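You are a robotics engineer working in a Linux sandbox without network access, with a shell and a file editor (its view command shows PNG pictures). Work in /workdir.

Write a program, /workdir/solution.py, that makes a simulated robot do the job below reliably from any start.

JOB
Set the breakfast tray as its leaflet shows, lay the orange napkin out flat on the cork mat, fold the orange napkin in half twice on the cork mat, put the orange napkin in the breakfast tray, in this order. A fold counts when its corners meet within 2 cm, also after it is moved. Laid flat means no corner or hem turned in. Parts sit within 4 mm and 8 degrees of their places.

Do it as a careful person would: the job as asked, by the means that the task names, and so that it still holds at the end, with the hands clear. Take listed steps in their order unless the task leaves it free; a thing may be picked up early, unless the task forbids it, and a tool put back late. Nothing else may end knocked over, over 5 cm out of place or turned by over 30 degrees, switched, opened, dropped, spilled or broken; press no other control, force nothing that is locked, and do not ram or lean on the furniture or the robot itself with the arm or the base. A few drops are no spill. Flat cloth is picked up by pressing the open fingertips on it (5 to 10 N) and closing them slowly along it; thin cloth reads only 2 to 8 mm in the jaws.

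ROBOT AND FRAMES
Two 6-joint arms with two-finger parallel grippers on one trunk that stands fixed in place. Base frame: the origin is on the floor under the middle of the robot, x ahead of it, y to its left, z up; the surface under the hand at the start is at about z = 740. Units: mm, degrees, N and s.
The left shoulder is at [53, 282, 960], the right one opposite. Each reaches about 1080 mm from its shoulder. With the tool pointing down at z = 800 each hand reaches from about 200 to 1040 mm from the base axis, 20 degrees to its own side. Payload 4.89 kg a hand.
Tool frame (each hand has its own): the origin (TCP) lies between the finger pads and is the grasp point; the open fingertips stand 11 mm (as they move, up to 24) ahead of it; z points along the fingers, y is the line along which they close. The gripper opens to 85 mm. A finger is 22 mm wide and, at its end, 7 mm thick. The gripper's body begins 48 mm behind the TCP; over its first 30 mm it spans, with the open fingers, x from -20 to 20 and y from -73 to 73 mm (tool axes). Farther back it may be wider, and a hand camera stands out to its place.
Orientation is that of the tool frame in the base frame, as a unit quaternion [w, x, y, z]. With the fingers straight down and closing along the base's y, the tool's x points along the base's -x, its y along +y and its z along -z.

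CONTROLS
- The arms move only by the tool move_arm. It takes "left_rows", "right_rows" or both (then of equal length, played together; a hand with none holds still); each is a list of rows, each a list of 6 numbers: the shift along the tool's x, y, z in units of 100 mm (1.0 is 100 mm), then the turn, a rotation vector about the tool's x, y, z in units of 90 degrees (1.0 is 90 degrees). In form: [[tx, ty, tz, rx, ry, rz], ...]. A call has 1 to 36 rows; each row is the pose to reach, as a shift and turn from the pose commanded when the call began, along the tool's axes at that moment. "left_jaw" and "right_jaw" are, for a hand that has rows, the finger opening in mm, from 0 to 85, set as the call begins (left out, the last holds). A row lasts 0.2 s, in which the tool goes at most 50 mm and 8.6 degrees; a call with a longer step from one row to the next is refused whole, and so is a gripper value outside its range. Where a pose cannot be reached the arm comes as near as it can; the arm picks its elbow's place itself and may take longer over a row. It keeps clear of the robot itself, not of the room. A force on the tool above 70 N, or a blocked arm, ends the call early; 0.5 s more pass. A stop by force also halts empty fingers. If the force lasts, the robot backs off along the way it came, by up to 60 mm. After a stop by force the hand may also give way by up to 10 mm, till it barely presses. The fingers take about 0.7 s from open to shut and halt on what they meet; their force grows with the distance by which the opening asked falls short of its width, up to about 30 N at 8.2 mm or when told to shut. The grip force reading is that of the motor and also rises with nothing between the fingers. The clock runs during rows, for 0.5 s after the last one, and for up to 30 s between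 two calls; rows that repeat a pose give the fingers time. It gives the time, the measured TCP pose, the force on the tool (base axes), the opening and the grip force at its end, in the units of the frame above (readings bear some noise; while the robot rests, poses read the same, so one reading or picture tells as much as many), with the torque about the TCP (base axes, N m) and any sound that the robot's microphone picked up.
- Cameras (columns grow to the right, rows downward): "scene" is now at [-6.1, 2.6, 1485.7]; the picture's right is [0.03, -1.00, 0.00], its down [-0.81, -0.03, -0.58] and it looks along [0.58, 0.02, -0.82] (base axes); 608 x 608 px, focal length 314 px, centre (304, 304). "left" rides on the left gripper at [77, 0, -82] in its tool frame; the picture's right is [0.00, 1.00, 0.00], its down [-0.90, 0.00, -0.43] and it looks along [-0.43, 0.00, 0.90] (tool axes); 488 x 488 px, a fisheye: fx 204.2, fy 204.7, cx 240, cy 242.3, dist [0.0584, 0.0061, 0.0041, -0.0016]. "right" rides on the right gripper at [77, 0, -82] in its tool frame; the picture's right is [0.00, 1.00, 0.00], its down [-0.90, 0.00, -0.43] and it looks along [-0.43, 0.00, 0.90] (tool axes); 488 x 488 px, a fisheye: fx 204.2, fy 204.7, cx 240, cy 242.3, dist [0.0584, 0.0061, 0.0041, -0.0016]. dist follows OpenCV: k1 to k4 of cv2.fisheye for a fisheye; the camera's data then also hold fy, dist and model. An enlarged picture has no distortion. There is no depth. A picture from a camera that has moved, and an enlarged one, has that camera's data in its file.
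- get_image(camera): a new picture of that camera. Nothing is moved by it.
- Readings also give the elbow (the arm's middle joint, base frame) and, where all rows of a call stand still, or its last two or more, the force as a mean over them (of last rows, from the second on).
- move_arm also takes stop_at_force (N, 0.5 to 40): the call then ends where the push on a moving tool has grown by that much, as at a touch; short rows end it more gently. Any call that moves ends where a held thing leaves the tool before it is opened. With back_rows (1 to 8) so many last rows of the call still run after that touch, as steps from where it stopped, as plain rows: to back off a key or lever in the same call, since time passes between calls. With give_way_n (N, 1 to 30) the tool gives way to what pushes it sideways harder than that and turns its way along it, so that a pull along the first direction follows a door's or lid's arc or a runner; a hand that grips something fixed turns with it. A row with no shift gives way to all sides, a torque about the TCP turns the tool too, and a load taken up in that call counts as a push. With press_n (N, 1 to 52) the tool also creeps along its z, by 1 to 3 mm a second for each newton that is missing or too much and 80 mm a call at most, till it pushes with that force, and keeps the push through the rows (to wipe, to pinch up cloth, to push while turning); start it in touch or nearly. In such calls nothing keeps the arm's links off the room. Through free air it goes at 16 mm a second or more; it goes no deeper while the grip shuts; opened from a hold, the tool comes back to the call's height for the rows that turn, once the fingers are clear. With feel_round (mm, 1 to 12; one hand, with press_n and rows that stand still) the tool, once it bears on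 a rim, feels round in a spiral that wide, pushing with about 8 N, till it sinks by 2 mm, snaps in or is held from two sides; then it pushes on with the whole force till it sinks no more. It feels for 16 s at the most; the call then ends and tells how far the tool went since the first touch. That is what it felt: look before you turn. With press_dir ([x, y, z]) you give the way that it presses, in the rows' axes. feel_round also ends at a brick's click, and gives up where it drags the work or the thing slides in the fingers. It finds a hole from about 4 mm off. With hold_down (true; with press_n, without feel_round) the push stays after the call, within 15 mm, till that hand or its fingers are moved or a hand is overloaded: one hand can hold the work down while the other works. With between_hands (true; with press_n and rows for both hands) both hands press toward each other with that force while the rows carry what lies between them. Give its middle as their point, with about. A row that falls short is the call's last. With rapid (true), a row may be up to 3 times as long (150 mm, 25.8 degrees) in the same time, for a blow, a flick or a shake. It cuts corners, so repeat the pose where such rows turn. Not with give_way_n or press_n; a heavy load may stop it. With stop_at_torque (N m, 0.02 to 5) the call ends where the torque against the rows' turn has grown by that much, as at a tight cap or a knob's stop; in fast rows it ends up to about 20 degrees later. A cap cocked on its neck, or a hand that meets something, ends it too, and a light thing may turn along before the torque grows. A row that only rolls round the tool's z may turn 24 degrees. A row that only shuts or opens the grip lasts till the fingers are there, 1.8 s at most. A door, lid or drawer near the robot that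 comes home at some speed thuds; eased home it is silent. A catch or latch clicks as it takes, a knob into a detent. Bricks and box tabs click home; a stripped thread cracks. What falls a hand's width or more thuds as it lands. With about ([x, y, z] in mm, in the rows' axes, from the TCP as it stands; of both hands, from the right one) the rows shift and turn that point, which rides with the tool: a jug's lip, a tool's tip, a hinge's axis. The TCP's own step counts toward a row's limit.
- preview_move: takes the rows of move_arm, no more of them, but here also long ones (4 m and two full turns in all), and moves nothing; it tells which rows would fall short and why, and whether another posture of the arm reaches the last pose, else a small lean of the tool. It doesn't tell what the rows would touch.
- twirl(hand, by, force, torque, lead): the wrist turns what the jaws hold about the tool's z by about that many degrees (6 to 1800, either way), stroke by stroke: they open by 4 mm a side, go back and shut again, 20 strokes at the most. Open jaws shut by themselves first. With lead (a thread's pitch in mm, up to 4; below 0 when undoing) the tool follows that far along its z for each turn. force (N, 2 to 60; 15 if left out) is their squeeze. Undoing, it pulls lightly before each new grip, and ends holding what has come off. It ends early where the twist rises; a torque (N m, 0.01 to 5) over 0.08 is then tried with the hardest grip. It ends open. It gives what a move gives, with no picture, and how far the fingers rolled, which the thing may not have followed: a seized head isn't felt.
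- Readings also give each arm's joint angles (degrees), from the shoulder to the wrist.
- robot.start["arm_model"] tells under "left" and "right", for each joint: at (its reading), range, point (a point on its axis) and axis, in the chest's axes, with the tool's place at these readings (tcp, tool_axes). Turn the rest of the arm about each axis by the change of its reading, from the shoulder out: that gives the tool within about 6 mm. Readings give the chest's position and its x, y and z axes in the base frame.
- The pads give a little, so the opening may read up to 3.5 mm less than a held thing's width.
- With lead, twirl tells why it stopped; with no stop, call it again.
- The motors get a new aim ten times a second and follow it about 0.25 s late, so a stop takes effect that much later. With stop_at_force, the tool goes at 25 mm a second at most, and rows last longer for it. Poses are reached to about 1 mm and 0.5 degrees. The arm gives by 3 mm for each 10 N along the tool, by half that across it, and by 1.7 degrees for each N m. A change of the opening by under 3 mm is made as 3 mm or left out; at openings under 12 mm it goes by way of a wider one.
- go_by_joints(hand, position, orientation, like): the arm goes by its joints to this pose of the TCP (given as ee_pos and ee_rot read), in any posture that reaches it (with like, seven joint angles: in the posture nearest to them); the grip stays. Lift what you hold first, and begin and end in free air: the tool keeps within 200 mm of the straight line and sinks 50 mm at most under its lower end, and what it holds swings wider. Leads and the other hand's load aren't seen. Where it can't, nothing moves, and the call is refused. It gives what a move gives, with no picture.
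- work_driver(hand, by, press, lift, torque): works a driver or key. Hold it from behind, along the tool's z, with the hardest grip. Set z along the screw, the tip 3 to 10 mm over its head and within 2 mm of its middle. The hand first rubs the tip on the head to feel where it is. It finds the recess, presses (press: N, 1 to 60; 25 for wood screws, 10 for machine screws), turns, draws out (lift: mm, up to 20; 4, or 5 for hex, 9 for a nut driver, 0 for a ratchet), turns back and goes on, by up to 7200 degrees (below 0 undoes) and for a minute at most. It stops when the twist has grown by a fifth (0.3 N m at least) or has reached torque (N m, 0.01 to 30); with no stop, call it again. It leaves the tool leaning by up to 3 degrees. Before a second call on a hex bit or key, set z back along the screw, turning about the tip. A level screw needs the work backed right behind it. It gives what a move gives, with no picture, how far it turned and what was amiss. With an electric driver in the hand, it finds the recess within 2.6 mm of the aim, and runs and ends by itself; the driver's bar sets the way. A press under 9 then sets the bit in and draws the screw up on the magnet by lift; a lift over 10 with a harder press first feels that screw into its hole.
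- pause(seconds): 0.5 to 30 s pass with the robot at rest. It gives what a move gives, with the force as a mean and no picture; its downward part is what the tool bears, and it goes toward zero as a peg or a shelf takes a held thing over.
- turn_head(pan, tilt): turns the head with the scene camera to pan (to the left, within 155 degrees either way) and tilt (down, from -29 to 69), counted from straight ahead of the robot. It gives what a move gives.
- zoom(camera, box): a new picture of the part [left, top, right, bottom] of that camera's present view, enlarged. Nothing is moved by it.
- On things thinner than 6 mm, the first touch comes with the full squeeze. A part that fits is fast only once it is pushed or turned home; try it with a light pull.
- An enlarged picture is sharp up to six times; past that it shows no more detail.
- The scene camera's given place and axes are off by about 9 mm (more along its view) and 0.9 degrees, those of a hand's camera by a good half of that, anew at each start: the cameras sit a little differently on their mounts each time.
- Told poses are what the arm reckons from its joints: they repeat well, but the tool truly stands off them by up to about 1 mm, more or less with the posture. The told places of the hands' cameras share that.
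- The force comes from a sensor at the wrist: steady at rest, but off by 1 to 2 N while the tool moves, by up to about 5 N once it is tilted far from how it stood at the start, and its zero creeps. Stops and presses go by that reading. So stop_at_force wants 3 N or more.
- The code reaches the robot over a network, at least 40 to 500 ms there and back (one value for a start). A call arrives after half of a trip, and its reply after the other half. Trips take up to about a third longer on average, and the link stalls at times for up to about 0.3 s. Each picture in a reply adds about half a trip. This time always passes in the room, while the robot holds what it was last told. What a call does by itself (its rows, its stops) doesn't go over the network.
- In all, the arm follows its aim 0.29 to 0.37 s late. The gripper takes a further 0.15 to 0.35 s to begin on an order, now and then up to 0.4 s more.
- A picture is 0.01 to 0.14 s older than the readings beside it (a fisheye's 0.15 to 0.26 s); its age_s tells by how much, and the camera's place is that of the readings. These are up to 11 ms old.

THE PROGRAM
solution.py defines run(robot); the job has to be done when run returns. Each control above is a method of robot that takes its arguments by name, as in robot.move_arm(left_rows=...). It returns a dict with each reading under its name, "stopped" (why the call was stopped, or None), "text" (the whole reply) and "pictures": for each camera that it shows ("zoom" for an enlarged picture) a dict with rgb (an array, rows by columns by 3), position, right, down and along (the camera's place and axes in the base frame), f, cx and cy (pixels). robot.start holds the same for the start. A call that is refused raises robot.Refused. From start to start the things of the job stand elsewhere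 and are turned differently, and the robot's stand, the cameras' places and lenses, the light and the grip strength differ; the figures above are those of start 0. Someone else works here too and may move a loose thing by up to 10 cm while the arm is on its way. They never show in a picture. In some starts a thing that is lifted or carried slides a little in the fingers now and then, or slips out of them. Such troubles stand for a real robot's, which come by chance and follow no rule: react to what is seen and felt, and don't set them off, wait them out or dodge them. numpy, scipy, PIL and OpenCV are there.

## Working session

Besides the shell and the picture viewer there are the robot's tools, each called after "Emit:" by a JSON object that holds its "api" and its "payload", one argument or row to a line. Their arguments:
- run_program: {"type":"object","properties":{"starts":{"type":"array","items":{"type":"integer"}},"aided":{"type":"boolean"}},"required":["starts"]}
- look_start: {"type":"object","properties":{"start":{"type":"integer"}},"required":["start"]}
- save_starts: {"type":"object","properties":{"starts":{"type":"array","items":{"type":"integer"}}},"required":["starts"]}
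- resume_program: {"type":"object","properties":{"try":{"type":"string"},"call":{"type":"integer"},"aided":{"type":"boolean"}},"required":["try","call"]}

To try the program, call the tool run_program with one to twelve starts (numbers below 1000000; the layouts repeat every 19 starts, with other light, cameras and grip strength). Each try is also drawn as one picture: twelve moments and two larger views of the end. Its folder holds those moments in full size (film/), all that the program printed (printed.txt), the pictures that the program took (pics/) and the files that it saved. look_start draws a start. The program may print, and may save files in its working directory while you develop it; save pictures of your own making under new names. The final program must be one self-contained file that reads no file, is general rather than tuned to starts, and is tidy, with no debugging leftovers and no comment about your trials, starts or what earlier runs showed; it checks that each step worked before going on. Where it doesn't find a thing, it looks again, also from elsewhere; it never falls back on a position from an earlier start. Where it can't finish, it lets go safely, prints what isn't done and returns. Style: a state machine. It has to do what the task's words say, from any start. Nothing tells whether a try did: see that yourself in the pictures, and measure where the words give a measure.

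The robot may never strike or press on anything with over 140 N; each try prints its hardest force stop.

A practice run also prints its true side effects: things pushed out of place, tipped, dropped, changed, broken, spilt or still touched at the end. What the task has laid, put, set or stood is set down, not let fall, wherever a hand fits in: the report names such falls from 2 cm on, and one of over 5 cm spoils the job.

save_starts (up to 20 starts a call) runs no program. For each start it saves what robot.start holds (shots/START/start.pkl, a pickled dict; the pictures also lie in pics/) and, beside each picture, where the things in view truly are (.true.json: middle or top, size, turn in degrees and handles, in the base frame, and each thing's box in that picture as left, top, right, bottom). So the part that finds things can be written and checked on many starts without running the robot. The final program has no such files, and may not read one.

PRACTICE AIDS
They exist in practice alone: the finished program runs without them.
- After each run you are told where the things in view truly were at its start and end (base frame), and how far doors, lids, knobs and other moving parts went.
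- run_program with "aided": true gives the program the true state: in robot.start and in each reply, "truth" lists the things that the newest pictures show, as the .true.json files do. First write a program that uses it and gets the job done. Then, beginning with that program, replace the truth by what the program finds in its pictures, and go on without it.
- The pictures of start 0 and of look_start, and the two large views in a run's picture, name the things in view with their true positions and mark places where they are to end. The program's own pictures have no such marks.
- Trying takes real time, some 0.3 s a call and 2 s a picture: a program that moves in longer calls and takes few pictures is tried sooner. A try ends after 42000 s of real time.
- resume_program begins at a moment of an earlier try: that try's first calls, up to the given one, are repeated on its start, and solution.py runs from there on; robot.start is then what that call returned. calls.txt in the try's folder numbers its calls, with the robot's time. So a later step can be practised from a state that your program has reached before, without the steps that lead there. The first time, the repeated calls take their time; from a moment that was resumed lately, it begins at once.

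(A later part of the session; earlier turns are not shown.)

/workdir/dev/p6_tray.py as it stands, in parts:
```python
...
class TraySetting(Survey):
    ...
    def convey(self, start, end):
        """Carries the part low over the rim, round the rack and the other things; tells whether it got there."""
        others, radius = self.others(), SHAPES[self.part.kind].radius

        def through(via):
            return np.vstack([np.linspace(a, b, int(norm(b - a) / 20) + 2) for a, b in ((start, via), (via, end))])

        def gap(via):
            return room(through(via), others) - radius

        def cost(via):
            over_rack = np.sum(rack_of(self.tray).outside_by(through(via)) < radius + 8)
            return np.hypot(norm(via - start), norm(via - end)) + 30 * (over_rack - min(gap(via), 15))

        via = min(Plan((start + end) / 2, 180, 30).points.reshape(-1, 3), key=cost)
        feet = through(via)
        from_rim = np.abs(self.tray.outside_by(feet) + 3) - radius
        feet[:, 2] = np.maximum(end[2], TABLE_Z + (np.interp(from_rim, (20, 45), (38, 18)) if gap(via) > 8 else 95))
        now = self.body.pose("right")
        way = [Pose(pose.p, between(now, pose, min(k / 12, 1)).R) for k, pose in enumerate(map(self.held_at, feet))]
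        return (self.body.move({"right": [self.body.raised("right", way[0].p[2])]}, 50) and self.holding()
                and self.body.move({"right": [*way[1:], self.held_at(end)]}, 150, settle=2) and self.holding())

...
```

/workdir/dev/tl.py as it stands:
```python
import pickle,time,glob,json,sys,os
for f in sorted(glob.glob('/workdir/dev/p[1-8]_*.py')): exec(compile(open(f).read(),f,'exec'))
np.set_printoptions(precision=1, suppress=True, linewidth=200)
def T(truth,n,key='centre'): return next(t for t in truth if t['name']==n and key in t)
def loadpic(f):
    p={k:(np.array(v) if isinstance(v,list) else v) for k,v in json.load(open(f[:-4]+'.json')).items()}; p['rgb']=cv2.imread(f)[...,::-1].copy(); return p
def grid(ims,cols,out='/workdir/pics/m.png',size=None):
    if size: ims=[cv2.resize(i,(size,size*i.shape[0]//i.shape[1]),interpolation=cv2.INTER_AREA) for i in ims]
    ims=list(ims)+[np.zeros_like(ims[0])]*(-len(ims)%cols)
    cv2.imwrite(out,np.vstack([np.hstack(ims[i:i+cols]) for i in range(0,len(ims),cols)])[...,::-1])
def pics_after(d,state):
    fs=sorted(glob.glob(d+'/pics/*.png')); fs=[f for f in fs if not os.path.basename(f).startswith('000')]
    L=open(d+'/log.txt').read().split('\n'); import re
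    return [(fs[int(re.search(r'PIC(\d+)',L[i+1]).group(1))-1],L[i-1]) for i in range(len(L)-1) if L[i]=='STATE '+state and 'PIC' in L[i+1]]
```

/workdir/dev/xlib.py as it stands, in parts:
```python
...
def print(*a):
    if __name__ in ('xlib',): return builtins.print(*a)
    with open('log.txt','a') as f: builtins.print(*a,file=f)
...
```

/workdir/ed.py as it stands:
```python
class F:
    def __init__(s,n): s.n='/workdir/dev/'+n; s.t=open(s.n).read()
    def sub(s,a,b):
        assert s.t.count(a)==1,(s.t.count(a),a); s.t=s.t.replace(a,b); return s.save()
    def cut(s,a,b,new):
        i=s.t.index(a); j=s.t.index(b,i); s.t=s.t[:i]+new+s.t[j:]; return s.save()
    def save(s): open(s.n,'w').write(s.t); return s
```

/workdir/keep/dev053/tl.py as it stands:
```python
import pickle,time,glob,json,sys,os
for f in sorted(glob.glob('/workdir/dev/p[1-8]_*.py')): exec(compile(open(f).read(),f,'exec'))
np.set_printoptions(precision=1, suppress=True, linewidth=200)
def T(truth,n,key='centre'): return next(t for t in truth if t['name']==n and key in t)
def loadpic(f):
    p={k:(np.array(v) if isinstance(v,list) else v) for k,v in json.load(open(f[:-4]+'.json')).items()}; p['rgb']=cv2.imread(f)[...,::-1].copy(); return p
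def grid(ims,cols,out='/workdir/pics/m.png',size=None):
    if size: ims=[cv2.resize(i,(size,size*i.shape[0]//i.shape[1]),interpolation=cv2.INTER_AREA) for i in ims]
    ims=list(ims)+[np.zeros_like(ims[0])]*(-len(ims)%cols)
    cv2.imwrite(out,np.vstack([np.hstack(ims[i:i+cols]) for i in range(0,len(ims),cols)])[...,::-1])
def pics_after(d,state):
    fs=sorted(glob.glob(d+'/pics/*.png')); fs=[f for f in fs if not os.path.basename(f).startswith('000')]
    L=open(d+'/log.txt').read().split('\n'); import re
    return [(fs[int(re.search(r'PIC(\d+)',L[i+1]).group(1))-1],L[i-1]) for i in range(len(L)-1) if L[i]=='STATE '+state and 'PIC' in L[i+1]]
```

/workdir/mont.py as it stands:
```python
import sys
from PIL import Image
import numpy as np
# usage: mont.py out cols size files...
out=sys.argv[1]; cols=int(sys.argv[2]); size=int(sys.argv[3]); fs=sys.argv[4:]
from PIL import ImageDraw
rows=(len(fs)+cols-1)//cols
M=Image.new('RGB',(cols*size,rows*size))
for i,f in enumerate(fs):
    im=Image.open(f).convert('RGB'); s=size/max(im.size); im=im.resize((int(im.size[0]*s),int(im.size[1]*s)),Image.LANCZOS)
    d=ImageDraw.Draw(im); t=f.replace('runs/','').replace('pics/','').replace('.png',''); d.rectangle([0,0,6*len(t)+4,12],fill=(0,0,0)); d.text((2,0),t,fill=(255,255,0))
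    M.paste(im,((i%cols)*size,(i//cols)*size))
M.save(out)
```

```bash
cd /workdir && ls runs | tail -25 && ls runs/053_start79 && cat story && cat dev/t23.py | head -50 && df -h . | tail -1
```

```text
054_start97
054_start98
054_start99
055_start105
055_start106
055_start107
055_start108
055_start109
055_start110
055_start111
055_start112
056_start105
056_start106
056_start108
056_start109
056_start110
056_start111
057_start113
057_start114
057_start115
057_start116
057_start117
057_start118
057_start119
057_start120
cal.pkl
calls.txt
film
film.png
log.txt
pics
printed.txt
solution.py
#!/bin/bash
python3 /workdir/sm.py $1 | sed 's/choose pick carry seat check/P/g; s/choose tell_salt pick carry seat check/S/g; s/choose search//g; s/lay_across!S/X/g; s/next_edge([^)]*) //g; s/ edge([^)]*)//g'
exec(open('/workdir/dev/tl.py').read())
class B:
    readings={'head pan, tilt':[0,0]}
    def pose(s,h): return Pose(vec(500,-300,800),tool_down(0))
    def raised(s,h,z): return s.pose(h)
    def move(s,p,*a,**k):
        if len(p['right'])>1: s.P.append(np.array([q.p for q in p['right']]))
        return True
ims=[]
for st in (0,1,2,3,4,5,9,11):
    T_=json.load(open(glob.glob('shots/%d/pics/*scene.true.json'%st)[0])); T_=T_ if isinstance(T_,list) else T_.get('things',T_)
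    b=B(); b.P=[]; j=TraySetting(b); j.holding=lambda:True; j.tray=Slab(TRAY_SIZE,*T(T_,'breakfast tray')['centre'][:2],0); j.grip=Pose(np.zeros(3),tool_down(0))
    j.things=[Thing(p.kind,at_height(T(T_,p.name.replace('jam','little jam'))['centre'],740)) for p in PARTS]
    im=np.full((480,520,3),255,np.uint8); px=lambda p:np.int32(vec(230,170)-j.tray.local(p)[...,::-1])
    for S in (j.tray,rack_of(j.tray)): cv2.polylines(im,[px(S.vertices()[[0,2,6,4]])],True,(0,0,0))
    for t in j.things: cv2.circle(im,px(t.foot),int(SHAPES[t.kind].radius),(0,0,0))
    for c in ((0,0,255),(255,128,0),(200,200,0),(0,200,0),(200,0,200)):
        j.target=j.things[0].foot; j.things.pop(0); lo=j.tray.point(70,-42,761); b.P=[]
        j.convey(j.target,lo); j.convey(lo,seat_of(j.part,j.tray)+30*UP); j.waiting.pop(0)
        P=np.vstack([j.target,*b.P]); cv2.polylines(im,[px(P)],False,c,4 if P[:,2].max()>830 else 1)
    ims.append(im)
grid(ims,4,size=360)
/dev/vda        252G  3.3G   78G   4% /
```

```bash
cd /workdir && python3 - <<'E'
from ed import F
F('p6_tray.py').sub("(20, 45), (38, 18))","(20, 45), (38, 21))")
E
./mf
```

```text
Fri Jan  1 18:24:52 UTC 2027
```

Emit:
{"api": "run_program", "payload": {
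  "starts": [121,122,123,124,125,126,127,128,129,130,131,132],
  "aided": true
}}

```text
start 121: the program ran to its end; ended at 642 s after 287 calls; force stops 0; side effects: none; picture: runs/058_start121/film.png
truly, at the start (base frame, mm): egg cup middle [556.0, -425.0, 763.0], turned -90.0 degrees; boiled egg middle [548.0, -316.0, 767.0], turned 102.0 degrees; salt pot middle [523.0, -228.0, 768.0], turned -170.0 degrees; pepper pot middle [577.0, -231.0, 768.0], turned 34.0 degrees; little jam jar middle [612.0, -629.0, 762.0], turned -178.0 degrees; orange napkin middle [715.0, 349.0, 760.0], its own corners [[705.0, 367.0, 741.0], [676.0, 255.0, 743.0], [681.0, 328.0, 787.0], [772.0, 451.0, 741.0]], 22% lying open; cork mat top [713.0, 25.0, 743.0], turned -90.0 degrees; breakfast tray top [738.0, -320.0, 746.0], turned -90.0 degrees; egg ring middle [556.0, -502.0, 746.0], turned -90.0 degrees; breakfast tray middle [738.0, -360.0, 752.0], turned -90.0 degrees
truly, at the end (base frame, mm): egg cup middle [819.0, -479.0, 769.0], turned -91.0 degrees; boiled egg middle [819.0, -479.0, 797.0], turned 102.0 degrees; salt pot middle [706.0, -479.0, 774.0], turned -170.0 degrees; pepper pot middle [653.0, -479.0, 774.0], turned 34.0 degrees; little jam jar middle [761.0, -480.0, 768.0], turned -178.0 degrees; orange napkin middle [720.0, -330.0, 749.0], its own corners [[657.0, -259.0, 762.0], [659.0, -256.0, 763.0], [662.0, -254.0, 754.0], [661.0, -256.0, 752.0]], 26% lying open; cork mat top [713.0, 25.0, 743.0], turned -90.0 degrees; breakfast tray top [738.0, -320.0, 746.0], turned -90.0 degrees; rack post middle [593.0, 770.0, 872.0], turned -90.0 degrees; rack post middle [663.0, 770.0, 872.0], turned -90.0 degrees; egg ring middle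 [556.0, -502.0, 746.0], turned -90.0 degrees; rack post middle [733.0, 770.0, 872.0], turned -90.0 degrees
steps 4

start 122: the program ran to its end; ended at 932 s after 425 calls; force stops 0; side effects: none; picture: runs/058_start122/film.png
truly, at the start (base frame, mm): egg cup middle [521.0, -323.0, 763.0], turned -87.0 degrees; boiled egg middle [601.0, -479.0, 767.0], turned 123.0 degrees; salt pot middle [511.0, -108.0, 768.0], turned 158.0 degrees; pepper pot middle [503.0, -185.0, 768.0], turned -158.0 degrees; little jam jar middle [469.0, -261.0, 762.0], turned 179.0 degrees; orange napkin middle [659.0, 465.0, 761.0], its own corners [[627.0, 489.0, 742.0], [659.0, 382.0, 741.0], [742.0, 444.0, 750.0], [662.0, 570.0, 741.0]], 22% lying open; cork mat top [663.0, 125.0, 743.0], turned -90.0 degrees; breakfast tray top [688.0, -220.0, 746.0], turned -90.0 degrees; breakfast tray middle [688.0, -260.0, 752.0], turned -90.0 degrees; egg ring middle [506.0, -402.0, 746.0], turned -90.0 degrees; breakfast tray leaflet middle [1007.0, -173.0, 873.0], turned -88.0 degrees
truly, at the end (base frame, mm): egg cup middle [769.0, -380.0, 769.0], turned -88.0 degrees; boiled egg middle [769.0, -379.0, 797.0], turned 30.0 degrees; salt pot middle [658.0, -379.0, 774.0], turned 158.0 degrees; pepper pot middle [604.0, -380.0, 774.0], turned -158.0 degrees; little jam jar middle [711.0, -380.0, 768.0], turned 179.0 degrees; orange napkin middle [680.0, -228.0, 750.0], its own corners [[631.0, -157.0, 750.0], [626.0, -139.0, 748.0], [628.0, -141.0, 747.0], [635.0, -154.0, 754.0]], 27% lying open; cork mat top [663.0, 125.0, 743.0], turned -90.0 degrees; breakfast tray top [688.0, -220.0, 746.0], turned -90.0 degrees; rack post middle [543.0, 870.0,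 872.0], turned -90.0 degrees; rack post middle [613.0, 870.0, 872.0], turned -90.0 degrees; egg ring middle [506.0, -402.0, 746.0], turned -90.0 degrees; rack post middle [683.0, 870.0, 872.0], turned -90.0 degrees
steps 4

start 123: the program ran to its end; ended at 569 s after 287 calls; force stops 0; side effects: none; picture: runs/058_start123/film.png
truly, at the start (base frame, mm): egg cup middle [645.0, -373.0, 763.0], turned -8.0 degrees; boiled egg middle [673.0, -515.0, 767.0], turned -106.0 degrees; salt pot middle [653.0, -188.0, 768.0], turned 72.0 degrees; pepper pot middle [759.0, -527.0, 768.0], turned 44.0 degrees; little jam jar middle [667.0, -300.0, 762.0], turned 73.0 degrees; orange napkin middle [785.0, 366.0, 763.0], its own corners [[781.0, 395.0, 741.0], [769.0, 280.0, 742.0], [754.0, 336.0, 786.0], [818.0, 465.0, 741.0]], 19% lying open; cork mat top [813.0, 75.0, 743.0], turned -90.0 degrees; breakfast tray top [838.0, -270.0, 746.0], turned -90.0 degrees; egg ring middle [656.0, -452.0, 746.0], turned -90.0 degrees; breakfast tray middle [838.0, -310.0, 752.0], turned -90.0 degrees
truly, at the end (base frame, mm): egg cup middle [917.0, -429.0, 769.0], turned -16.0 degrees; boiled egg middle [918.0, -429.0, 797.0], turned -106.0 degrees; salt pot middle [806.0, -429.0, 774.0], turned 69.0 degrees; pepper pot middle [753.0, -429.0, 774.0], turned 44.0 degrees; little jam jar middle [859.0, -429.0, 768.0], turned 73.0 degrees; orange napkin middle [837.0, -262.0, 749.0], its own corners [[795.0, -175.0, 749.0], [798.0, -180.0, 751.0], [797.0, -167.0, 747.0], [799.0, -168.0, 748.0]], 26% lying open; cork mat top [813.0, 75.0, 743.0], turned -90.0 degrees; breakfast tray top [837.0, -270.0, 746.0], turned -90.0 degrees; rack post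 middle [693.0, 820.0, 872.0], turned -90.0 degrees
steps 4

start 124: the program ran to its end; ended at 588 s after 297 calls; force stops 0; side effects: none; picture: runs/058_start124/film.png
truly, at the start (base frame, mm): egg cup middle [304.0, -320.0, 763.0], turned -86.0 degrees; boiled egg middle [357.0, -513.0, 767.0], turned -100.0 degrees; salt pot middle [276.0, -90.0, 768.0], turned -67.0 degrees; pepper pot middle [273.0, -212.0, 768.0], turned 132.0 degrees; little jam jar middle [332.0, -235.0, 762.0], turned -95.0 degrees; orange napkin middle [418.0, 458.0, 762.0], its own corners [[398.0, 476.0, 741.0], [432.0, 374.0, 743.0], [368.0, 499.0, 754.0], [418.0, 560.0, 741.0]], 17% lying open; cork mat top [463.0, 125.0, 743.0], turned -90.0 degrees; breakfast tray top [488.0, -220.0, 746.0], turned -90.0 degrees; breakfast tray leaflet middle [796.0, -88.0, 873.0], turned -82.0 degrees; breakfast tray middle [488.0, -260.0, 752.0], turned -90.0 degrees
truly, at the end (base frame, mm): egg cup middle [569.0, -379.0, 769.0], turned -86.0 degrees; boiled egg middle [569.0, -379.0, 797.0], turned -100.0 degrees; salt pot middle [457.0, -379.0, 774.0], turned -66.0 degrees; pepper pot middle [404.0, -379.0, 774.0], turned 132.0 degrees; little jam jar middle [512.0, -379.0, 768.0], turned -96.0 degrees; orange napkin middle [475.0, -213.0, 749.0], its own corners [[460.0, -119.0, 748.0], [460.0, -118.0, 747.0], [457.0, -120.0, 761.0], [462.0, -115.0, 753.0]], 27% lying open; cork mat top [463.0, 125.0, 743.0], turned -90.0 degrees; breakfast tray top [488.0, -220.0, 746.0], turned -90.0 degrees; rack post middle [483.0, 870.0, 872.0], turned -90.0 degrees; rack post middle [413.0, 870.0, 872.0], turned -90.0 degrees; rack post middle [553.0, 870.0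, 872.0], turned -90.0 degrees; rack post middle [343.0, 870.0, 872.0], turned -90.0 degrees; lemon square middle [488.0, -812.0, 762.0], turned -92.0 degrees; brownie middle [388.0, -812.0, 762.0], turned -87.0 degrees; egg ring middle [306.0, -402.0, 746.0], turned -90.0 degrees
steps 4

start 125: the program ran to its end; ended at 720 s after 295 calls; force stops 0; side effects: none; picture: runs/058_start125/film.png
truly, at the start (base frame, mm): egg cup middle [750.0, -419.0, 763.0], turned -77.0 degrees; boiled egg middle [676.0, -278.0, 767.0], turned -47.0 degrees; salt pot middle [633.0, -56.0, 768.0], turned -101.0 degrees; pepper pot middle [627.0, -119.0, 768.0], turned -100.0 degrees; little jam jar middle [645.0, -185.0, 762.0], turned -13.0 degrees; orange napkin middle [843.0, 475.0, 759.0], its own corners [[812.0, 479.0, 743.0], [851.0, 385.0, 742.0], [792.0, 528.0, 764.0], [805.0, 546.0, 741.0]], 20% lying open; cork mat top [813.0, 175.0, 743.0], turned -90.0 degrees; breakfast tray top [838.0, -170.0, 746.0], turned -90.0 degrees; egg ring middle [656.0, -352.0, 746.0], turned -90.0 degrees; breakfast tray middle [838.0, -210.0, 752.0], turned -90.0 degrees
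truly, at the end (base frame, mm): egg cup middle [919.0, -328.0, 769.0], turned -27.0 degrees; boiled egg middle [919.0, -328.0, 797.0], turned -47.0 degrees; salt pot middle [808.0, -330.0, 774.0], turned -131.0 degrees; pepper pot middle [755.0, -330.0, 774.0], turned -100.0 degrees; little jam jar middle [862.0, -329.0, 768.0], turned -2.0 degrees; orange napkin middle [832.0, -169.0, 750.0], its own corners [[789.0, -85.0, 753.0], [796.0, -78.0, 748.0], [797.0, -80.0, 747.0], [790.0, -86.0, 754.0]], 25% lying open; cork mat top [813.0, 175.0, 743.0], turned -90.0 degrees; breakfast tray top [838.0, -170.0, 746.0], turned -90.0 degrees
steps 4

start 126: the program ran to its end; ended at 991 s after 422 calls; force stops 0; side effects: none; picture: runs/058_start126/film.png
truly, at the start (base frame, mm): egg cup middle [635.0, -317.0, 763.0], turned -136.0 degrees; boiled egg middle [649.0, -492.0, 767.0], turned 72.0 degrees; salt pot middle [673.0, -117.0, 768.0], turned -19.0 degrees; pepper pot middle [612.0, -147.0, 768.0], turned 69.0 degrees; little jam jar middle [676.0, -193.0, 762.0], turned -30.0 degrees; orange napkin middle [791.0, 414.0, 759.0], its own corners [[752.0, 440.0, 741.0], [764.0, 333.0, 743.0], [877.0, 357.0, 750.0], [798.0, 519.0, 741.0]], 27% lying open; cork mat top [813.0, 125.0, 743.0], turned -90.0 degrees; breakfast tray top [838.0, -220.0, 746.0], turned -90.0 degrees; egg ring middle [656.0, -402.0, 746.0], turned -90.0 degrees; breakfast tray middle [838.0, -260.0, 752.0], turned -90.0 degrees
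truly, at the end (base frame, mm): egg cup middle [918.0, -380.0, 769.0], turned -135.0 degrees; boiled egg middle [917.0, -380.0, 797.0], turned 73.0 degrees; salt pot middle [807.0, -379.0, 774.0], turned -20.0 degrees; pepper pot middle [754.0, -380.0, 774.0], turned 69.0 degrees; little jam jar middle [861.0, -380.0, 768.0], turned -31.0 degrees; orange napkin middle [827.0, -223.0, 749.0], its own corners [[783.0, -137.0, 750.0], [779.0, -133.0, 751.0], [780.0, -146.0, 756.0], [777.0, -145.0, 748.0]], 26% lying open; cork mat top [813.0, 125.0, 743.0], turned -90.0 degrees; breakfast tray top [838.0, -220.0, 746.0], turned -90.0 degrees
steps 4

start 127: the program ran to its end; ended at 779 s after 369 calls; force stops 0; side effects: none; picture: runs/058_start127/film.png
truly, at the start (base frame, mm): egg cup middle [676.0, -323.0, 763.0], turned -90.0 degrees; boiled egg middle [697.0, -496.0, 767.0], turned 25.0 degrees; salt pot middle [614.0, -178.0, 768.0], turned -75.0 degrees; pepper pot middle [650.0, -85.0, 768.0], turned -9.0 degrees; little jam jar middle [674.0, -253.0, 762.0], turned -64.0 degrees; orange napkin middle [879.0, 426.0, 762.0], its own corners [[844.0, 438.0, 743.0], [888.0, 346.0, 742.0], [842.0, 396.0, 780.0], [839.0, 506.0, 741.0]], 18% lying open; cork mat top [813.0, 125.0, 743.0], turned -90.0 degrees; breakfast tray top [838.0, -220.0, 746.0], turned -90.0 degrees; egg ring middle [656.0, -402.0, 746.0], turned -90.0 degrees; breakfast tray middle [838.0, -260.0, 752.0], turned -90.0 degrees
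truly, at the end (base frame, mm): egg cup middle [917.0, -381.0, 769.0], turned -50.0 degrees; boiled egg middle [917.0, -381.0, 797.0], turned 24.0 degrees; salt pot middle [805.0, -380.0, 774.0], turned -76.0 degrees; pepper pot middle [752.0, -379.0, 774.0], turned -9.0 degrees; little jam jar middle [859.0, -380.0, 768.0], turned -63.0 degrees; orange napkin middle [831.0, -230.0, 750.0], its own corners [[783.0, -143.0, 748.0], [797.0, -167.0, 780.0], [785.0, -148.0, 747.0], [785.0, -144.0, 747.0]], 26% lying open; cork mat top [813.0, 125.0, 743.0], turned -90.0 degrees; breakfast tray top [837.0, -220.0, 746.0], turned -90.0 degrees
steps 4

start 128: the program ran to its end; ended at 533 s after 259 calls; force stops 0; side effects: none; picture: runs/058_start128/film.png
truly, at the start (base frame, mm): egg cup middle [248.0, -669.0, 763.0], turned -108.0 degrees; boiled egg middle [295.0, -572.0, 767.0], turned 139.0 degrees; salt pot middle [380.0, -494.0, 768.0], turned -135.0 degrees; pepper pot middle [352.0, -542.0, 768.0], turned -121.0 degrees; little jam jar middle [320.0, -634.0, 762.0], turned -144.0 degrees; orange napkin middle [854.0, -250.0, 763.0], its own corners [[865.0, -211.0, 741.0], [785.0, -297.0, 743.0], [850.0, -216.0, 767.0], [958.0, -195.0, 741.0]], 20% lying open; cork mat top [663.0, -486.0, 743.0], turned -135.0 degrees; breakfast tray top [437.0, -748.0, 746.0], turned -135.0 degrees; egg ring middle [180.0, -748.0, 746.0], turned -135.0 degrees; breakfast tray middle [409.0, -776.0, 752.0], turned -135.0 degrees; lemon square middle [18.0, -1167.0, 762.0], turned -137.0 degrees
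truly, at the end (base frame, mm): egg cup middle [381.0, -917.0, 769.0], turned -109.0 degrees; boiled egg middle [381.0, -917.0, 797.0], turned 119.0 degrees; salt pot middle [302.0, -837.0, 774.0], turned -105.0 degrees; pepper pot middle [264.0, -800.0, 774.0], turned -121.0 degrees; little jam jar middle [340.0, -876.0, 768.0], turned -145.0 degrees; orange napkin middle [431.0, -741.0, 749.0], its own corners [[454.0, -657.0, 760.0], [460.0, -642.0, 747.0], [460.0, -644.0, 748.0], [454.0, -647.0, 749.0]], 26% lying open; cork mat top [663.0, -486.0, 743.0], turned -135.0 degrees; breakfast tray top [436.0, -748.0, 746.0], turned -135.0 degrees; egg ring middle [180.0, -748.0, 746.0], turned -135.0 degrees
steps 4

start 129: the program ran to its end; ended at 40 s after 20 calls; force stops 0; side effects: none; picture: runs/058_start129/film.png
truly, at the start (base frame, mm): egg cup middle [500.0, -469.0, 763.0], turned -94.0 degrees; boiled egg middle [536.0, -650.0, 767.0], turned -106.0 degrees; salt pot middle [523.0, -261.0, 768.0], turned -31.0 degrees; pepper pot middle [501.0, -324.0, 768.0], turned 58.0 degrees; little jam jar middle [512.0, -405.0, 762.0], turned -91.0 degrees; orange napkin middle [691.0, 272.0, 760.0], its own corners [[650.0, 294.0, 742.0], [703.0, 197.0, 743.0], [687.0, 369.0, 761.0], [646.0, 352.0, 741.0]], 19% lying open; cork mat top [663.0, -25.0, 743.0], turned -90.0 degrees; breakfast tray top [688.0, -370.0, 746.0], turned -90.0 degrees; egg ring middle [506.0, -552.0, 746.0], turned -90.0 degrees; breakfast tray middle [688.0, -410.0, 752.0], turned -90.0 degrees
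truly, at the end (base frame, mm): egg cup middle [500.0, -469.0, 763.0], turned -94.0 degrees; boiled egg middle [536.0, -650.0, 767.0], turned -106.0 degrees; salt pot middle [523.0, -261.0, 768.0], turned -31.0 degrees; pepper pot middle [501.0, -324.0, 768.0], turned 58.0 degrees; little jam jar middle [512.0, -405.0, 762.0], turned -91.0 degrees; orange napkin middle [691.0, 272.0, 760.0], its own corners [[650.0, 294.0, 742.0], [703.0, 197.0, 743.0], [687.0, 369.0, 761.0], [646.0, 352.0, 741.0]], 19% lying open; cork mat top [663.0, -25.0, 743.0], turned -90.0 degrees; breakfast tray top [688.0, -370.0, 746.0], turned -90.0 degrees; rack post middle [543.0, 720.0, 872.0], turned -90.0 degrees; rack post middle [613.0, 720.0, 872.0], turned -90.0 degrees; egg ring middle [506.0, -552.0, 746.0], turned -90.0 degrees; rack post middle [683.0, 720.0, 872.0], turned -90.0 degrees
tion.py", line 925, in find_tray
    tries = self.attempt("find the tray", 8)
  File "solution.py", line 905, in attempt
    raise Stuck("could not " + what)
<run_path>.Stuck: could not find the tray

tion.py", line 925, in find_tray
    tries = self.attempt("find the tray", 8)
  File "solution.py", line 905, in attempt
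    raise Stuck("could not " + what)
<run_path>.Stuck: could not find the tray

steps 0

start 130: the program crashed; ended at 0 s after 0 calls; force stops 0; side effects: none; picture: runs/058_start130/film.png
truly, at the start (base frame, mm): egg cup middle [662.0, -384.0, 763.0], turned -93.0 degrees; boiled egg middle [661.0, -506.0, 771.0], turned -78.0 degrees; salt pot middle [605.0, -87.0, 768.0], turned -94.0 degrees; pepper pot middle [677.0, -232.0, 768.0], turned 162.0 degrees; little jam jar middle [641.0, -306.0, 762.0], turned -81.0 degrees; orange napkin middle [854.0, 369.0, 760.0], its own corners [[823.0, 384.0, 741.0], [879.0, 289.0, 741.0], [840.0, 369.0, 776.0], [837.0, 489.0, 741.0]], 23% lying open; cork mat top [813.0, 75.0, 743.0], turned -90.0 degrees; breakfast tray top [838.0, -270.0, 746.0], turned -90.0 degrees; egg ring middle [661.0, -506.0, 746.0], turned -78.0 degrees; breakfast tray middle [838.0, -310.0, 752.0], turned -90.0 degrees
truly, at the end (base frame, mm): egg cup middle [662.0, -384.0, 763.0], turned -93.0 degrees; boiled egg middle [661.0, -506.0, 771.0], turned -78.0 degrees; salt pot middle [605.0, -87.0, 768.0], turned -94.0 degrees; pepper pot middle [677.0, -232.0, 768.0], turned 162.0 degrees; little jam jar middle [641.0, -306.0, 762.0], turned -81.0 degrees; orange napkin middle [854.0, 369.0, 760.0], its own corners [[823.0, 384.0, 741.0], [879.0, 289.0, 741.0], [840.0, 369.0, 776.0], [837.0, 489.0, 741.0]], 23% lying open; cork mat top [813.0, 75.0, 743.0], turned -90.0 degrees; breakfast tray top [838.0, -270.0, 746.0], turned -90.0 degrees; egg ring middle [661.0, -506.0, 746.0], turned -78.0 degrees; breakfast tray middle [838.0, -310.0, 752.0], turned -90.0 degrees
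Traceback (most recent call last):
  File "solution.py", line 1920, in run
    spy=Spy(robot); job=NapkinServing(Body(spy))
                        ~~~~~~~~~~~~~^^^^^^^^^^^
  File "solution.py", line 1685, in __init__
    super().__init__(body)
    ~~~~~~~~~~~~~~~~^^^^^^
  File "solution.py", line 1539, in __init__
    super().__init__(body)
    ~~~~~~~~~~~~~~~~^^^^^^
  File "solution.py", line 1343, in __init__
    super().__init__(body)
    ~~~~~~~~~~~~~~~~^^^^^^
  File "solution.py", line 1194, in __init__
    super().__init__(body)
    ~~~~~~~~~~~~~~~~^^^^^^
  File "solution.py", line 952, in __init__
    super().__init__(body)
    ~~~~~~~~~~~~~~~~^^^^^^
  File "solution.py", line 897, in __init__
    self.facing = body.readings["head pan, tilt"][0]
                  ~~~~~~~~~~~~~^^^^^^^^^^^^^^^^^^
KeyError: 'head pan, tilt'

start 131: the program ran to its end; ended at 540 s after 279 calls; force stops 0; side effects: none; picture: runs/058_start131/film.png
truly, at the start (base frame, mm): egg cup middle [545.0, -355.0, 763.0], turned -94.0 degrees; boiled egg middle [585.0, -555.0, 767.0], turned 112.0 degrees; salt pot middle [558.0, -160.0, 768.0], turned 160.0 degrees; pepper pot middle [528.0, -221.0, 768.0], turned -87.0 degrees; little jam jar middle [541.0, -290.0, 762.0], turned -92.0 degrees; orange napkin middle [702.0, 375.0, 759.0], its own corners [[662.0, 389.0, 741.0], [683.0, 289.0, 742.0], [725.0, 470.0, 754.0], [678.0, 458.0, 741.0]], 22% lying open; cork mat top [713.0, 75.0, 743.0], turned -90.0 degrees; breakfast tray top [738.0, -270.0, 746.0], turned -90.0 degrees; egg ring middle [556.0, -452.0, 746.0], turned -90.0 degrees; breakfast tray middle [738.0, -310.0, 752.0], turned -90.0 degrees
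truly, at the end (base frame, mm): egg cup middle [817.0, -430.0, 769.0], turned -55.0 degrees; boiled egg middle [817.0, -430.0, 797.0], turned 112.0 degrees; salt pot middle [705.0, -430.0, 774.0], turned 161.0 degrees; pepper pot middle [653.0, -429.0, 774.0], turned -87.0 degrees; little jam jar middle [759.0, -430.0, 768.0], turned -92.0 degrees; orange napkin middle [733.0, -266.0, 750.0], its own corners [[693.0, -177.0, 748.0], [698.0, -174.0, 747.0], [694.0, -173.0, 747.0], [694.0, -180.0, 754.0]], 25% lying open; cork mat top [713.0, 75.0, 743.0], turned -90.0 degrees; breakfast tray top [737.0, -270.0, 746.0], turned -90.0 degrees; rack post middle [593.0, 820.0, 872.0], turned -90.0 degrees; rack post middle [663.0, 820.0, 872.0], turned -90.0 degrees; egg ring middle [556.0, -452.0, 746.0], turned -90.0 degrees
steps 4

start 132: the program ran to its end; ended at 741 s after 363 calls; force stops 0; side effects: none; picture: runs/058_start132/film.png
truly, at the start (base frame, mm): egg cup middle [574.0, -320.0, 763.0], turned -86.0 degrees; boiled egg middle [617.0, -505.0, 767.0], turned 174.0 degrees; salt pot middle [559.0, -115.0, 768.0], turned 152.0 degrees; pepper pot middle [561.0, -185.0, 768.0], turned 82.0 degrees; little jam jar middle [575.0, -249.0, 762.0], turned -103.0 degrees; orange napkin middle [700.0, 451.0, 761.0], its own corners [[663.0, 457.0, 741.0], [720.0, 365.0, 741.0], [637.0, 474.0, 747.0], [657.0, 535.0, 741.0]], 20% lying open; cork mat top [713.0, 125.0, 743.0], turned -90.0 degrees; breakfast tray top [738.0, -220.0, 746.0], turned -90.0 degrees; egg ring middle [556.0, -402.0, 746.0], turned -90.0 degrees; breakfast tray middle [738.0, -260.0, 752.0], turned -90.0 degrees
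truly, at the end (base frame, mm): egg cup middle [817.0, -379.0, 769.0], turned -45.0 degrees; boiled egg middle [817.0, -379.0, 797.0], turned 173.0 degrees; salt pot middle [707.0, -379.0, 774.0], turned 152.0 degrees; pepper pot middle [653.0, -378.0, 774.0], turned 81.0 degrees; little jam jar middle [760.0, -379.0, 768.0], turned -83.0 degrees; orange napkin middle [722.0, -230.0, 749.0], its own corners [[659.0, -158.0, 748.0], [671.0, -172.0, 749.0], [652.0, -160.0, 753.0], [653.0, -156.0, 747.0]], 26% lying open; cork mat top [713.0, 125.0, 743.0], turned -90.0 degrees; breakfast tray top [737.0, -220.0, 746.0], turned -90.0 degrees; rack post middle [593.0, 870.0, 872.0], turned -90.0 degrees; egg ring middle [556.0, -402.0, 746.0], turned -90.0 degrees; rack post middle [663.0, 870.0, 872.0], turned -90.0 degrees
steps 4
```

Emit:
{"api": "save_starts", "payload": {
  "starts": [129,130]
}}

```text
shots/129: start.pkl, pics/000_scene.true.json, pics/000_right.true.json, pics/000_left.true.json
shots/130: start.pkl, pics/000_scene.true.json, pics/000_right.true.json, pics/000_left.true.json
```

```bash
cd /workdir && python3 - <<'E'
import pickle,numpy as np
for s in (129,130):
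    d=pickle.load(open(f'shots/{s}/start.pkl','rb')); print(s,list(d.keys())); print(d['text'][:2500]); 
    for k,p in d['pictures'].items(): print(k,{a:(np.round(b,2).tolist() if a!='rgb' and not isinstance(b,str) else getattr(b,'shape',b)) for a,b in p.items()})
E
ls runs/058_start129/pics | head -30; head -30 runs/058_start129/log.txt | cut -c1-220
```

```text
129 ['stopped', 'text', 'time_s', 'left_ee_pos', 'left_ee_rot', 'left_ft_force', 'left_moment', 'left_opening', 'left_gripper_force', 'left_joint angles', 'left_elbow', 'right_ee_pos', 'right_ee_rot', 'right_ft_force', 'right_moment', 'right_opening', 'right_gripper_force', 'right_joint angles', 'right_elbow', 'chest position', 'chest axes', 'head pan, tilt', 'pictures', 'arm_model']
time_s: 0.0
left_ee_pos: [550.4, 106.6, 1031.9]
left_ee_rot: [0.0, -0.001, 1.0, 0.0]
left_ft_force: [0.0, 0.0, 0.0]
left_moment: [0.0, 0.0, 0.0]
left_opening: 85.2
left_gripper_force: 0.1
left_joint angles: [19.3, 11.9, 0.0, 93.1, 105.1, 90.0, 19.3]
left_elbow: [140.1, 384.0, 1375.9]
right_ee_pos: [443.8, -404.6, 1016.0]
right_ee_rot: [0.0, -0.001, 1.0, -0.001]
right_ft_force: [0.0, 0.0, 0.0]
right_moment: [0.0, 0.0, 0.0]
right_opening: 85.2
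right_gripper_force: 0.0
right_joint angles: [-18.1, -15.9, 0.0, 122.3, 106.4, 90.1, -18.1]
right_elbow: [-47.9, -376.9, 1368.8]
chest position: [-0.1, 0.2, 960.1]
chest axes: [[1.0, 0.0004, 0.0], [-0.0004, 1.0, 0.0], [0.0, 0.0, 1.0]]
head pan, tilt: [-12.9, 44.9]
scene {'position': [2.2, -20.1, 1500.1], 'right': [-0.22, -0.98, 0.0], 'down': [-0.69, 0.16, -0.71], 'along': [0.69, -0.16, -0.71], 'f': 262.6, 'cx': 304.0, 'cy': 304.0, 'age_s': 0.02, 'rgb': (608, 608, 3)}
right {'position': [367.1, -404.6, 1096.9], 'right': [-0.0, 1.0, -0.0], 'down': [0.9, 0.0, 0.43], 'along': [0.43, -0.0, -0.9], 'f': 204.2, 'cx': 240.0, 'cy': 242.3, 'fy': 204.7, 'dist': [0.06, 0.01, 0.0, -0.0], 'model': 'fisheye', 'age_s': 0.22, 'rgb': (488, 488, 3)}
left {'position': [473.1, 107.0, 1112.9], 'right': [-0.0, 1.0, -0.0], 'down': [0.9, 0.0, 0.43], 'along': [0.43, -0.0, -0.9], 'f': 204.2, 'cx': 240.0, 'cy': 242.3, 'fy': 204.7, 'dist': [0.06, 0.01, 0.0, -0.0], 'model': 'fisheye', 'age_s': 0.26, 'rgb': (488, 488, 3)}
130 ['stopped', 'text', 'time_s', 'left_ee_pos', 'left_ee_rot', 'left_ft_force', 'left_moment', 'left_opening', 'left_gripper_force', 'left_joint angles', 'left_elbow', 'right_ee_pos', 'right_ee_rot', 'right_ft_force', 'right_moment', 'right_opening', 'right_gripper_force', 'right_joint angles', 'right_elbow', 'chest position', 'chest axes', 'pictures', 'arm_model']
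time_s: 0.0
left_ee_pos: [520.4, 208.1, 1061.3]
left_ee_rot: [0.0, 0.0, 1.0, 0.0]
left_ft_force: [0.0, 0.0, 0.0]
left_moment: [0.0, 0.0, 0.0]
left_opening: 85.3
left_gripper_force: 0.2
left_joint angles: [9.4, 0.8, 0.0, 101.2, 102.0, 90.0, 9.4]
left_elbow: [64.1, 412.1, 1385.0]
right_ee_pos: [563.6, -326.9, 1061.3]
right_ee_rot: [0.0, 0.0, 1.0, 0.0]
right_ft_force: [0.0, 0.0, 0.0]
right_moment: [0.0, 0.0, 0.0]
right_opening: 85.3
right_gripper_force: 0.0
right_joint angles: [-4.7, 1.5, 0.0, 100.5, 102.0, 90.0, -4.7]
right_elbow: [72.0, -414.2, 1384.8]
chest position: [-0.1, -0.1, 960.0]
chest axes: [[1.0, 0.0004, 0.0], [-0.0004, 1.0, 0.0], [0.0, 0.0, 1.0]]
scene {'position': [215.4, 872.3, 2013.0], 'right': [-0.89, -0.45, 0.0], 'down': [-0.33, 0.65, -0.68], 'along': [0.31, -0.61, -0.73], 'f': 835.2, 'cx': 304.0, 'cy': 304.0, 'age_s': 0.09, 'rgb': (608, 608, 3)}
right {'position': [486.5, -326.5, 1142.3], 'right': [-0.0, 1.0, -0.0], 'down': [0.9, 0.0, 0.43], 'along': [0.43, -0.0, -0.9], 'f': 204.2, 'cx': 240.0, 'cy': 242.3, 'fy': 204.7, 'dist': [0.06, 0.01, 0.0, -0.0], 'model': 'fisheye', 'age_s': 0.21, 'rgb': (488, 488, 3)}
left {'position': [443.5, 207.1, 1142.4], 'right': [-0.0, 1.0, -0.0], 'down': [0.9, 0.0, 0.43], 'along': [0.43, -0.0, -0.9], 'f': 204.2, 'cx': 240.0, 'cy': 242.3, 'fy': 204.7, 'dist': [0.06, 0.01, 0.0, -0.0], 'model': 'fisheye', 'age_s': 0.22, 'rgb': (488, 488, 3)}
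000_left.json
000_left.png
000_right.json
000_right.png
000_scene.json
000_scene.png
003_scene.json
003_scene.png
005_right.json
005_right.png
008_right.json
008_right.png
010_right.json
010_right.png
013_right.json
013_right.png
015_right.json
015_right.png
018_right.json
018_right.png
020_right.json
020_right.png
023_right.json
023_right.png
STATE find_mat
  [1 3.4s r2] move_arm l_rows=12 r_rows=12 | l [489.6, 439.8, 1120.2] o85.2 g0.0 F[0.3, -0.8, 0.3] | r [381.7, -704.7, 1120.3] o85.2 g0.0 F[0.4, 0.4, -0.1]
     nap [[650, 294, 742], [703, 197, 743], [687, 369, 761], [646, 352, 741]] 0.19 799.0
  [2 4.8s r3] turn_head pan=-12.9 tilt=48.0
  [3 4.8s r4] get_image camera=scene PIC1
STATE find_tray
  [4 9.1s r7] move_arm r_rows=13 r_jaw=85.0 | r [694.4, -389.6, 1049.0] o85.2 g0.1 F[-0.7, -0.1, 0.1]
  [5 9.1s r7] get_image camera=right PIC2
STATE find_tray
  [6 12.2s r9] move_arm r_rows=7 r_jaw=85.0 | r [691.2, -541.4, 1049.5] o85.2 g0.0 F[0.4, 0.6, 0.0]
  [7 12.2s r10] get_image camera=right PIC3
STATE find_tray
  [8 16.1s r12] move_arm r_rows=11 r_jaw=85.0 | r [697.9, -240.0, 1051.4] o85.2 g0.0 F[0.1, 0.0, -0.1]
  [9 16.1s r13] get_image camera=right PIC4
STATE find_tray
  [10 19.6s r15] move_arm r_rows=9 r_jaw=85.0 | r [698.2, -41.0, 1049.8] o85.2 g0.0 F[0.2, 0.3, 0.2]
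  [11 19.6s r16] get_image camera=right PIC5
STATE find_tray
  [12 23.4s r18] move_arm r_rows=11 r_jaw=85.0 | r [694.6, -390.7, 1050.1] o85.2 g0.0 F[0.0, 0.7, 0.6]
  [13 23.4s r19] get_image camera=right PIC6
STATE find_tray
  [14 26.5s r21] move_arm r_rows=7 r_jaw=85.0 | r [692.2, -540.4, 1049.6] o85.2 g0.0 F[0.3, 0.9, 0.7]
  [15 26.5s r22] get_image camera=right PIC7
STATE find_tray
  [16 30.4s r24] move_arm r_rows=11 r_jaw=85.0 | r [697.4, -240.4, 1050.6] o85.2 g0.1 F[0.5, -0.1, 0.3]
  [17 30.4s r25] get_image camera=right PIC8
STATE find_tray
  [18 33.9s r27] move_arm r_rows=9 r_jaw=85.0 | r [700.5, -40.3, 1048.6] o85.2 g0.1 F[0.4, 0.4, 0.6]
  [19 33.9s r28] get_image camera=right PIC9
STATE find_tray
```

```bash
cd /workdir; python3 mont.py pics/m.png 3 480 shots/130/pics/000_scene.png shots/130/pics/000_right.png shots/130/pics/000_left.png runs/058_start129/pics/003_scene.png runs/058_start129/pics/005_right.png runs/058_start129/pics/008_right.png; ls shots | tr '\n' ' '
```

```text
0 1 10 11 12 129 13 130 14 15 16 17 18 19 2 3 4 5 6 7 8 9 
```

View /workdir/pics/m.png

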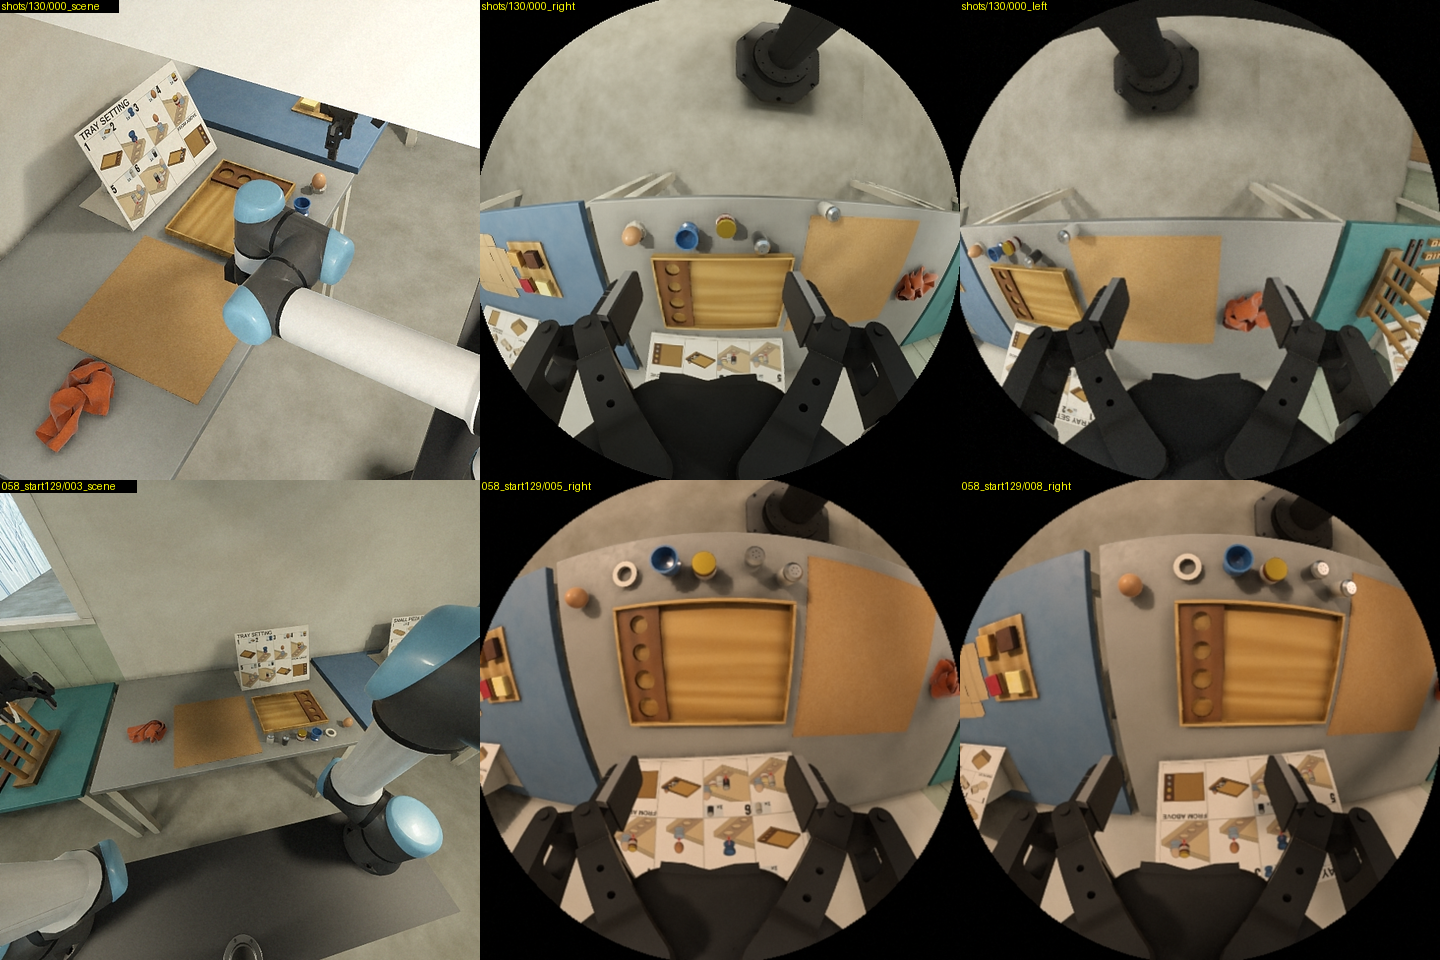

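Emit:
{"api": "save_starts", "payload": {
  "starts": [1000,1001,1002,1003,1004,1005,1006,1007,1008,1009,1010,1011,1012,1013,1014,1015,1016,1017,1018,1019]
}}

```text
shots/1000: start.pkl, pics/000_scene.true.json, pics/000_right.true.json, pics/000_left.true.json
shots/1001: start.pkl, pics/000_scene.true.json, pics/000_right.true.json, pics/000_left.true.json
shots/1002: start.pkl, pics/000_scene.true.json, pics/000_right.true.json, pics/000_left.true.json
shots/1003: start.pkl, pics/000_scene.true.json, pics/000_right.true.json, pics/000_left.true.json
shots/1004: start.pkl, pics/000_scene.true.json, pics/000_right.true.json, pics/000_left.true.json
shots/1005: start.pkl, pics/000_scene.true.json, pics/000_right.true.json, pics/000_left.true.json
shots/1006: start.pkl, pics/000_scene.true.json, pics/000_right.true.json, pics/000_left.true.json
shots/1007: start.pkl, pics/000_scene.true.json, pics/000_right.true.json, pics/000_left.true.json
shots/1008: start.pkl, pics/000_scene.true.json, pics/000_right.true.json, pics/000_left.true.json
shots/1009: start.pkl, pics/000_scene.true.json, pics/000_right.true.json, pics/000_left.true.json
shots/1010: start.pkl, pics/000_scene.true.json, pics/000_right.true.json, pics/000_left.true.json
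shots/1011: start.pkl, pics/000_scene.true.json, pics/000_right.true.json, pics/000_left.true.json
shots/1012: start.pkl, pics/000_scene.true.json, pics/000_right.true.json, pics/000_left.true.json
shots/1013: start.pkl, pics/000_scene.true.json, pics/000_right.true.json, pics/000_left.true.json
shots/1014: start.pkl, pics/000_scene.true.json, pics/000_right.true.json, pics/000_left.true.json
shots/1015: start.pkl, pics/000_scene.true.json, pics/000_right.true.json, pics/000_left.true.json
shots/1016: start.pkl, pics/000_scene.true.json, pics/000_right.true.json, pics/000_left.true.json
shots/1017: start.pkl, pics/000_scene.true.json, pics/000_right.true.json, pics/000_left.true.json
shots/1018: start.pkl, pics/000_scene.true.json, pics/000_right.true.json, pics/000_left.true.json
shots/1019: start.pkl, pics/000_scene.true.json, pics/000_right.true.json, pics/000_left.true.json
```

Emit:
{"api": "save_starts", "payload": {
  "starts": [1020,1021,1022,1023,1024,1025,1026,1027,1028,1029,1030,1031,1032,1033,1034,1035,1036,1037,1038,1039]
}}

```text
shots/1020: start.pkl, pics/000_scene.true.json, pics/000_right.true.json, pics/000_left.true.json
shots/1021: start.pkl, pics/000_scene.true.json, pics/000_right.true.json, pics/000_left.true.json
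shots/1022: start.pkl, pics/000_scene.true.json, pics/000_right.true.json, pics/000_left.true.json
shots/1023: start.pkl, pics/000_scene.true.json, pics/000_right.true.json, pics/000_left.true.json
shots/1024: start.pkl, pics/000_scene.true.json, pics/000_right.true.json, pics/000_left.true.json
shots/1025: start.pkl, pics/000_scene.true.json, pics/000_right.true.json, pics/000_left.true.json
shots/1026: start.pkl, pics/000_scene.true.json, pics/000_right.true.json, pics/000_left.true.json
shots/1027: start.pkl, pics/000_scene.true.json, pics/000_right.true.json, pics/000_left.true.json
shots/1028: start.pkl, pics/000_scene.true.json, pics/000_right.true.json, pics/000_left.true.json
shots/1029: start.pkl, pics/000_scene.true.json, pics/000_right.true.json, pics/000_left.true.json
shots/1030: start.pkl, pics/000_scene.true.json, pics/000_right.true.json, pics/000_left.true.json
shots/1031: start.pkl, pics/000_scene.true.json, pics/000_right.true.json, pics/000_left.true.json
shots/1032: start.pkl, pics/000_scene.true.json, pics/000_right.true.json, pics/000_left.true.json
shots/1033: start.pkl, pics/000_scene.true.json, pics/000_right.true.json, pics/000_left.true.json
shots/1034: start.pkl, pics/000_scene.true.json, pics/000_right.true.json, pics/000_left.true.json
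shots/1035: start.pkl, pics/000_scene.true.json, pics/000_right.true.json, pics/000_left.true.json
shots/1036: start.pkl, pics/000_scene.true.json, pics/000_right.true.json, pics/000_left.true.json
shots/1037: start.pkl, pics/000_scene.true.json, pics/000_right.true.json, pics/000_left.true.json
shots/1038: start.pkl, pics/000_scene.true.json, pics/000_right.true.json, pics/000_left.true.json
shots/1039: start.pkl, pics/000_scene.true.json, pics/000_right.true.json, pics/000_left.true.json
```

Emit:
{"api": "save_starts", "payload": {
  "starts": [1040,1041,1042,1043,1044,1045,1046,1047,1048,1049,1050,1051,1052,1053,1054,1055,1056,1057,1058,1059]
}}

```text
shots/1040: start.pkl, pics/000_scene.true.json, pics/000_right.true.json, pics/000_left.true.json
shots/1041: start.pkl, pics/000_scene.true.json, pics/000_right.true.json, pics/000_left.true.json
shots/1042: start.pkl, pics/000_scene.true.json, pics/000_right.true.json, pics/000_left.true.json
shots/1043: start.pkl, pics/000_scene.true.json, pics/000_right.true.json, pics/000_left.true.json
shots/1044: start.pkl, pics/000_scene.true.json, pics/000_right.true.json, pics/000_left.true.json
shots/1045: start.pkl, pics/000_scene.true.json, pics/000_right.true.json, pics/000_left.true.json
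shots/1046: start.pkl, pics/000_scene.true.json, pics/000_right.true.json, pics/000_left.true.json
shots/1047: start.pkl, pics/000_scene.true.json, pics/000_right.true.json, pics/000_left.true.json
shots/1048: start.pkl, pics/000_scene.true.json, pics/000_right.true.json, pics/000_left.true.json
shots/1049: start.pkl, pics/000_scene.true.json, pics/000_right.true.json, pics/000_left.true.json
shots/1050: start.pkl, pics/000_scene.true.json, pics/000_right.true.json, pics/000_left.true.json
shots/1051: start.pkl, pics/000_scene.true.json, pics/000_right.true.json, pics/000_left.true.json
shots/1052: start.pkl, pics/000_scene.true.json, pics/000_right.true.json, pics/000_left.true.json
shots/1053: start.pkl, pics/000_scene.true.json, pics/000_right.true.json, pics/000_left.true.json
shots/1054: start.pkl, pics/000_scene.true.json, pics/000_right.true.json, pics/000_left.true.json
shots/1055: start.pkl, pics/000_scene.true.json, pics/000_right.true.json, pics/000_left.true.json
shots/1056: start.pkl, pics/000_scene.true.json, pics/000_right.true.json, pics/000_left.true.json
shots/1057: start.pkl, pics/000_scene.true.json, pics/000_right.true.json, pics/000_left.true.json
shots/1058: start.pkl, pics/000_scene.true.json, pics/000_right.true.json, pics/000_left.true.json
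shots/1059: start.pkl, pics/000_scene.true.json, pics/000_right.true.json, pics/000_left.true.json
```

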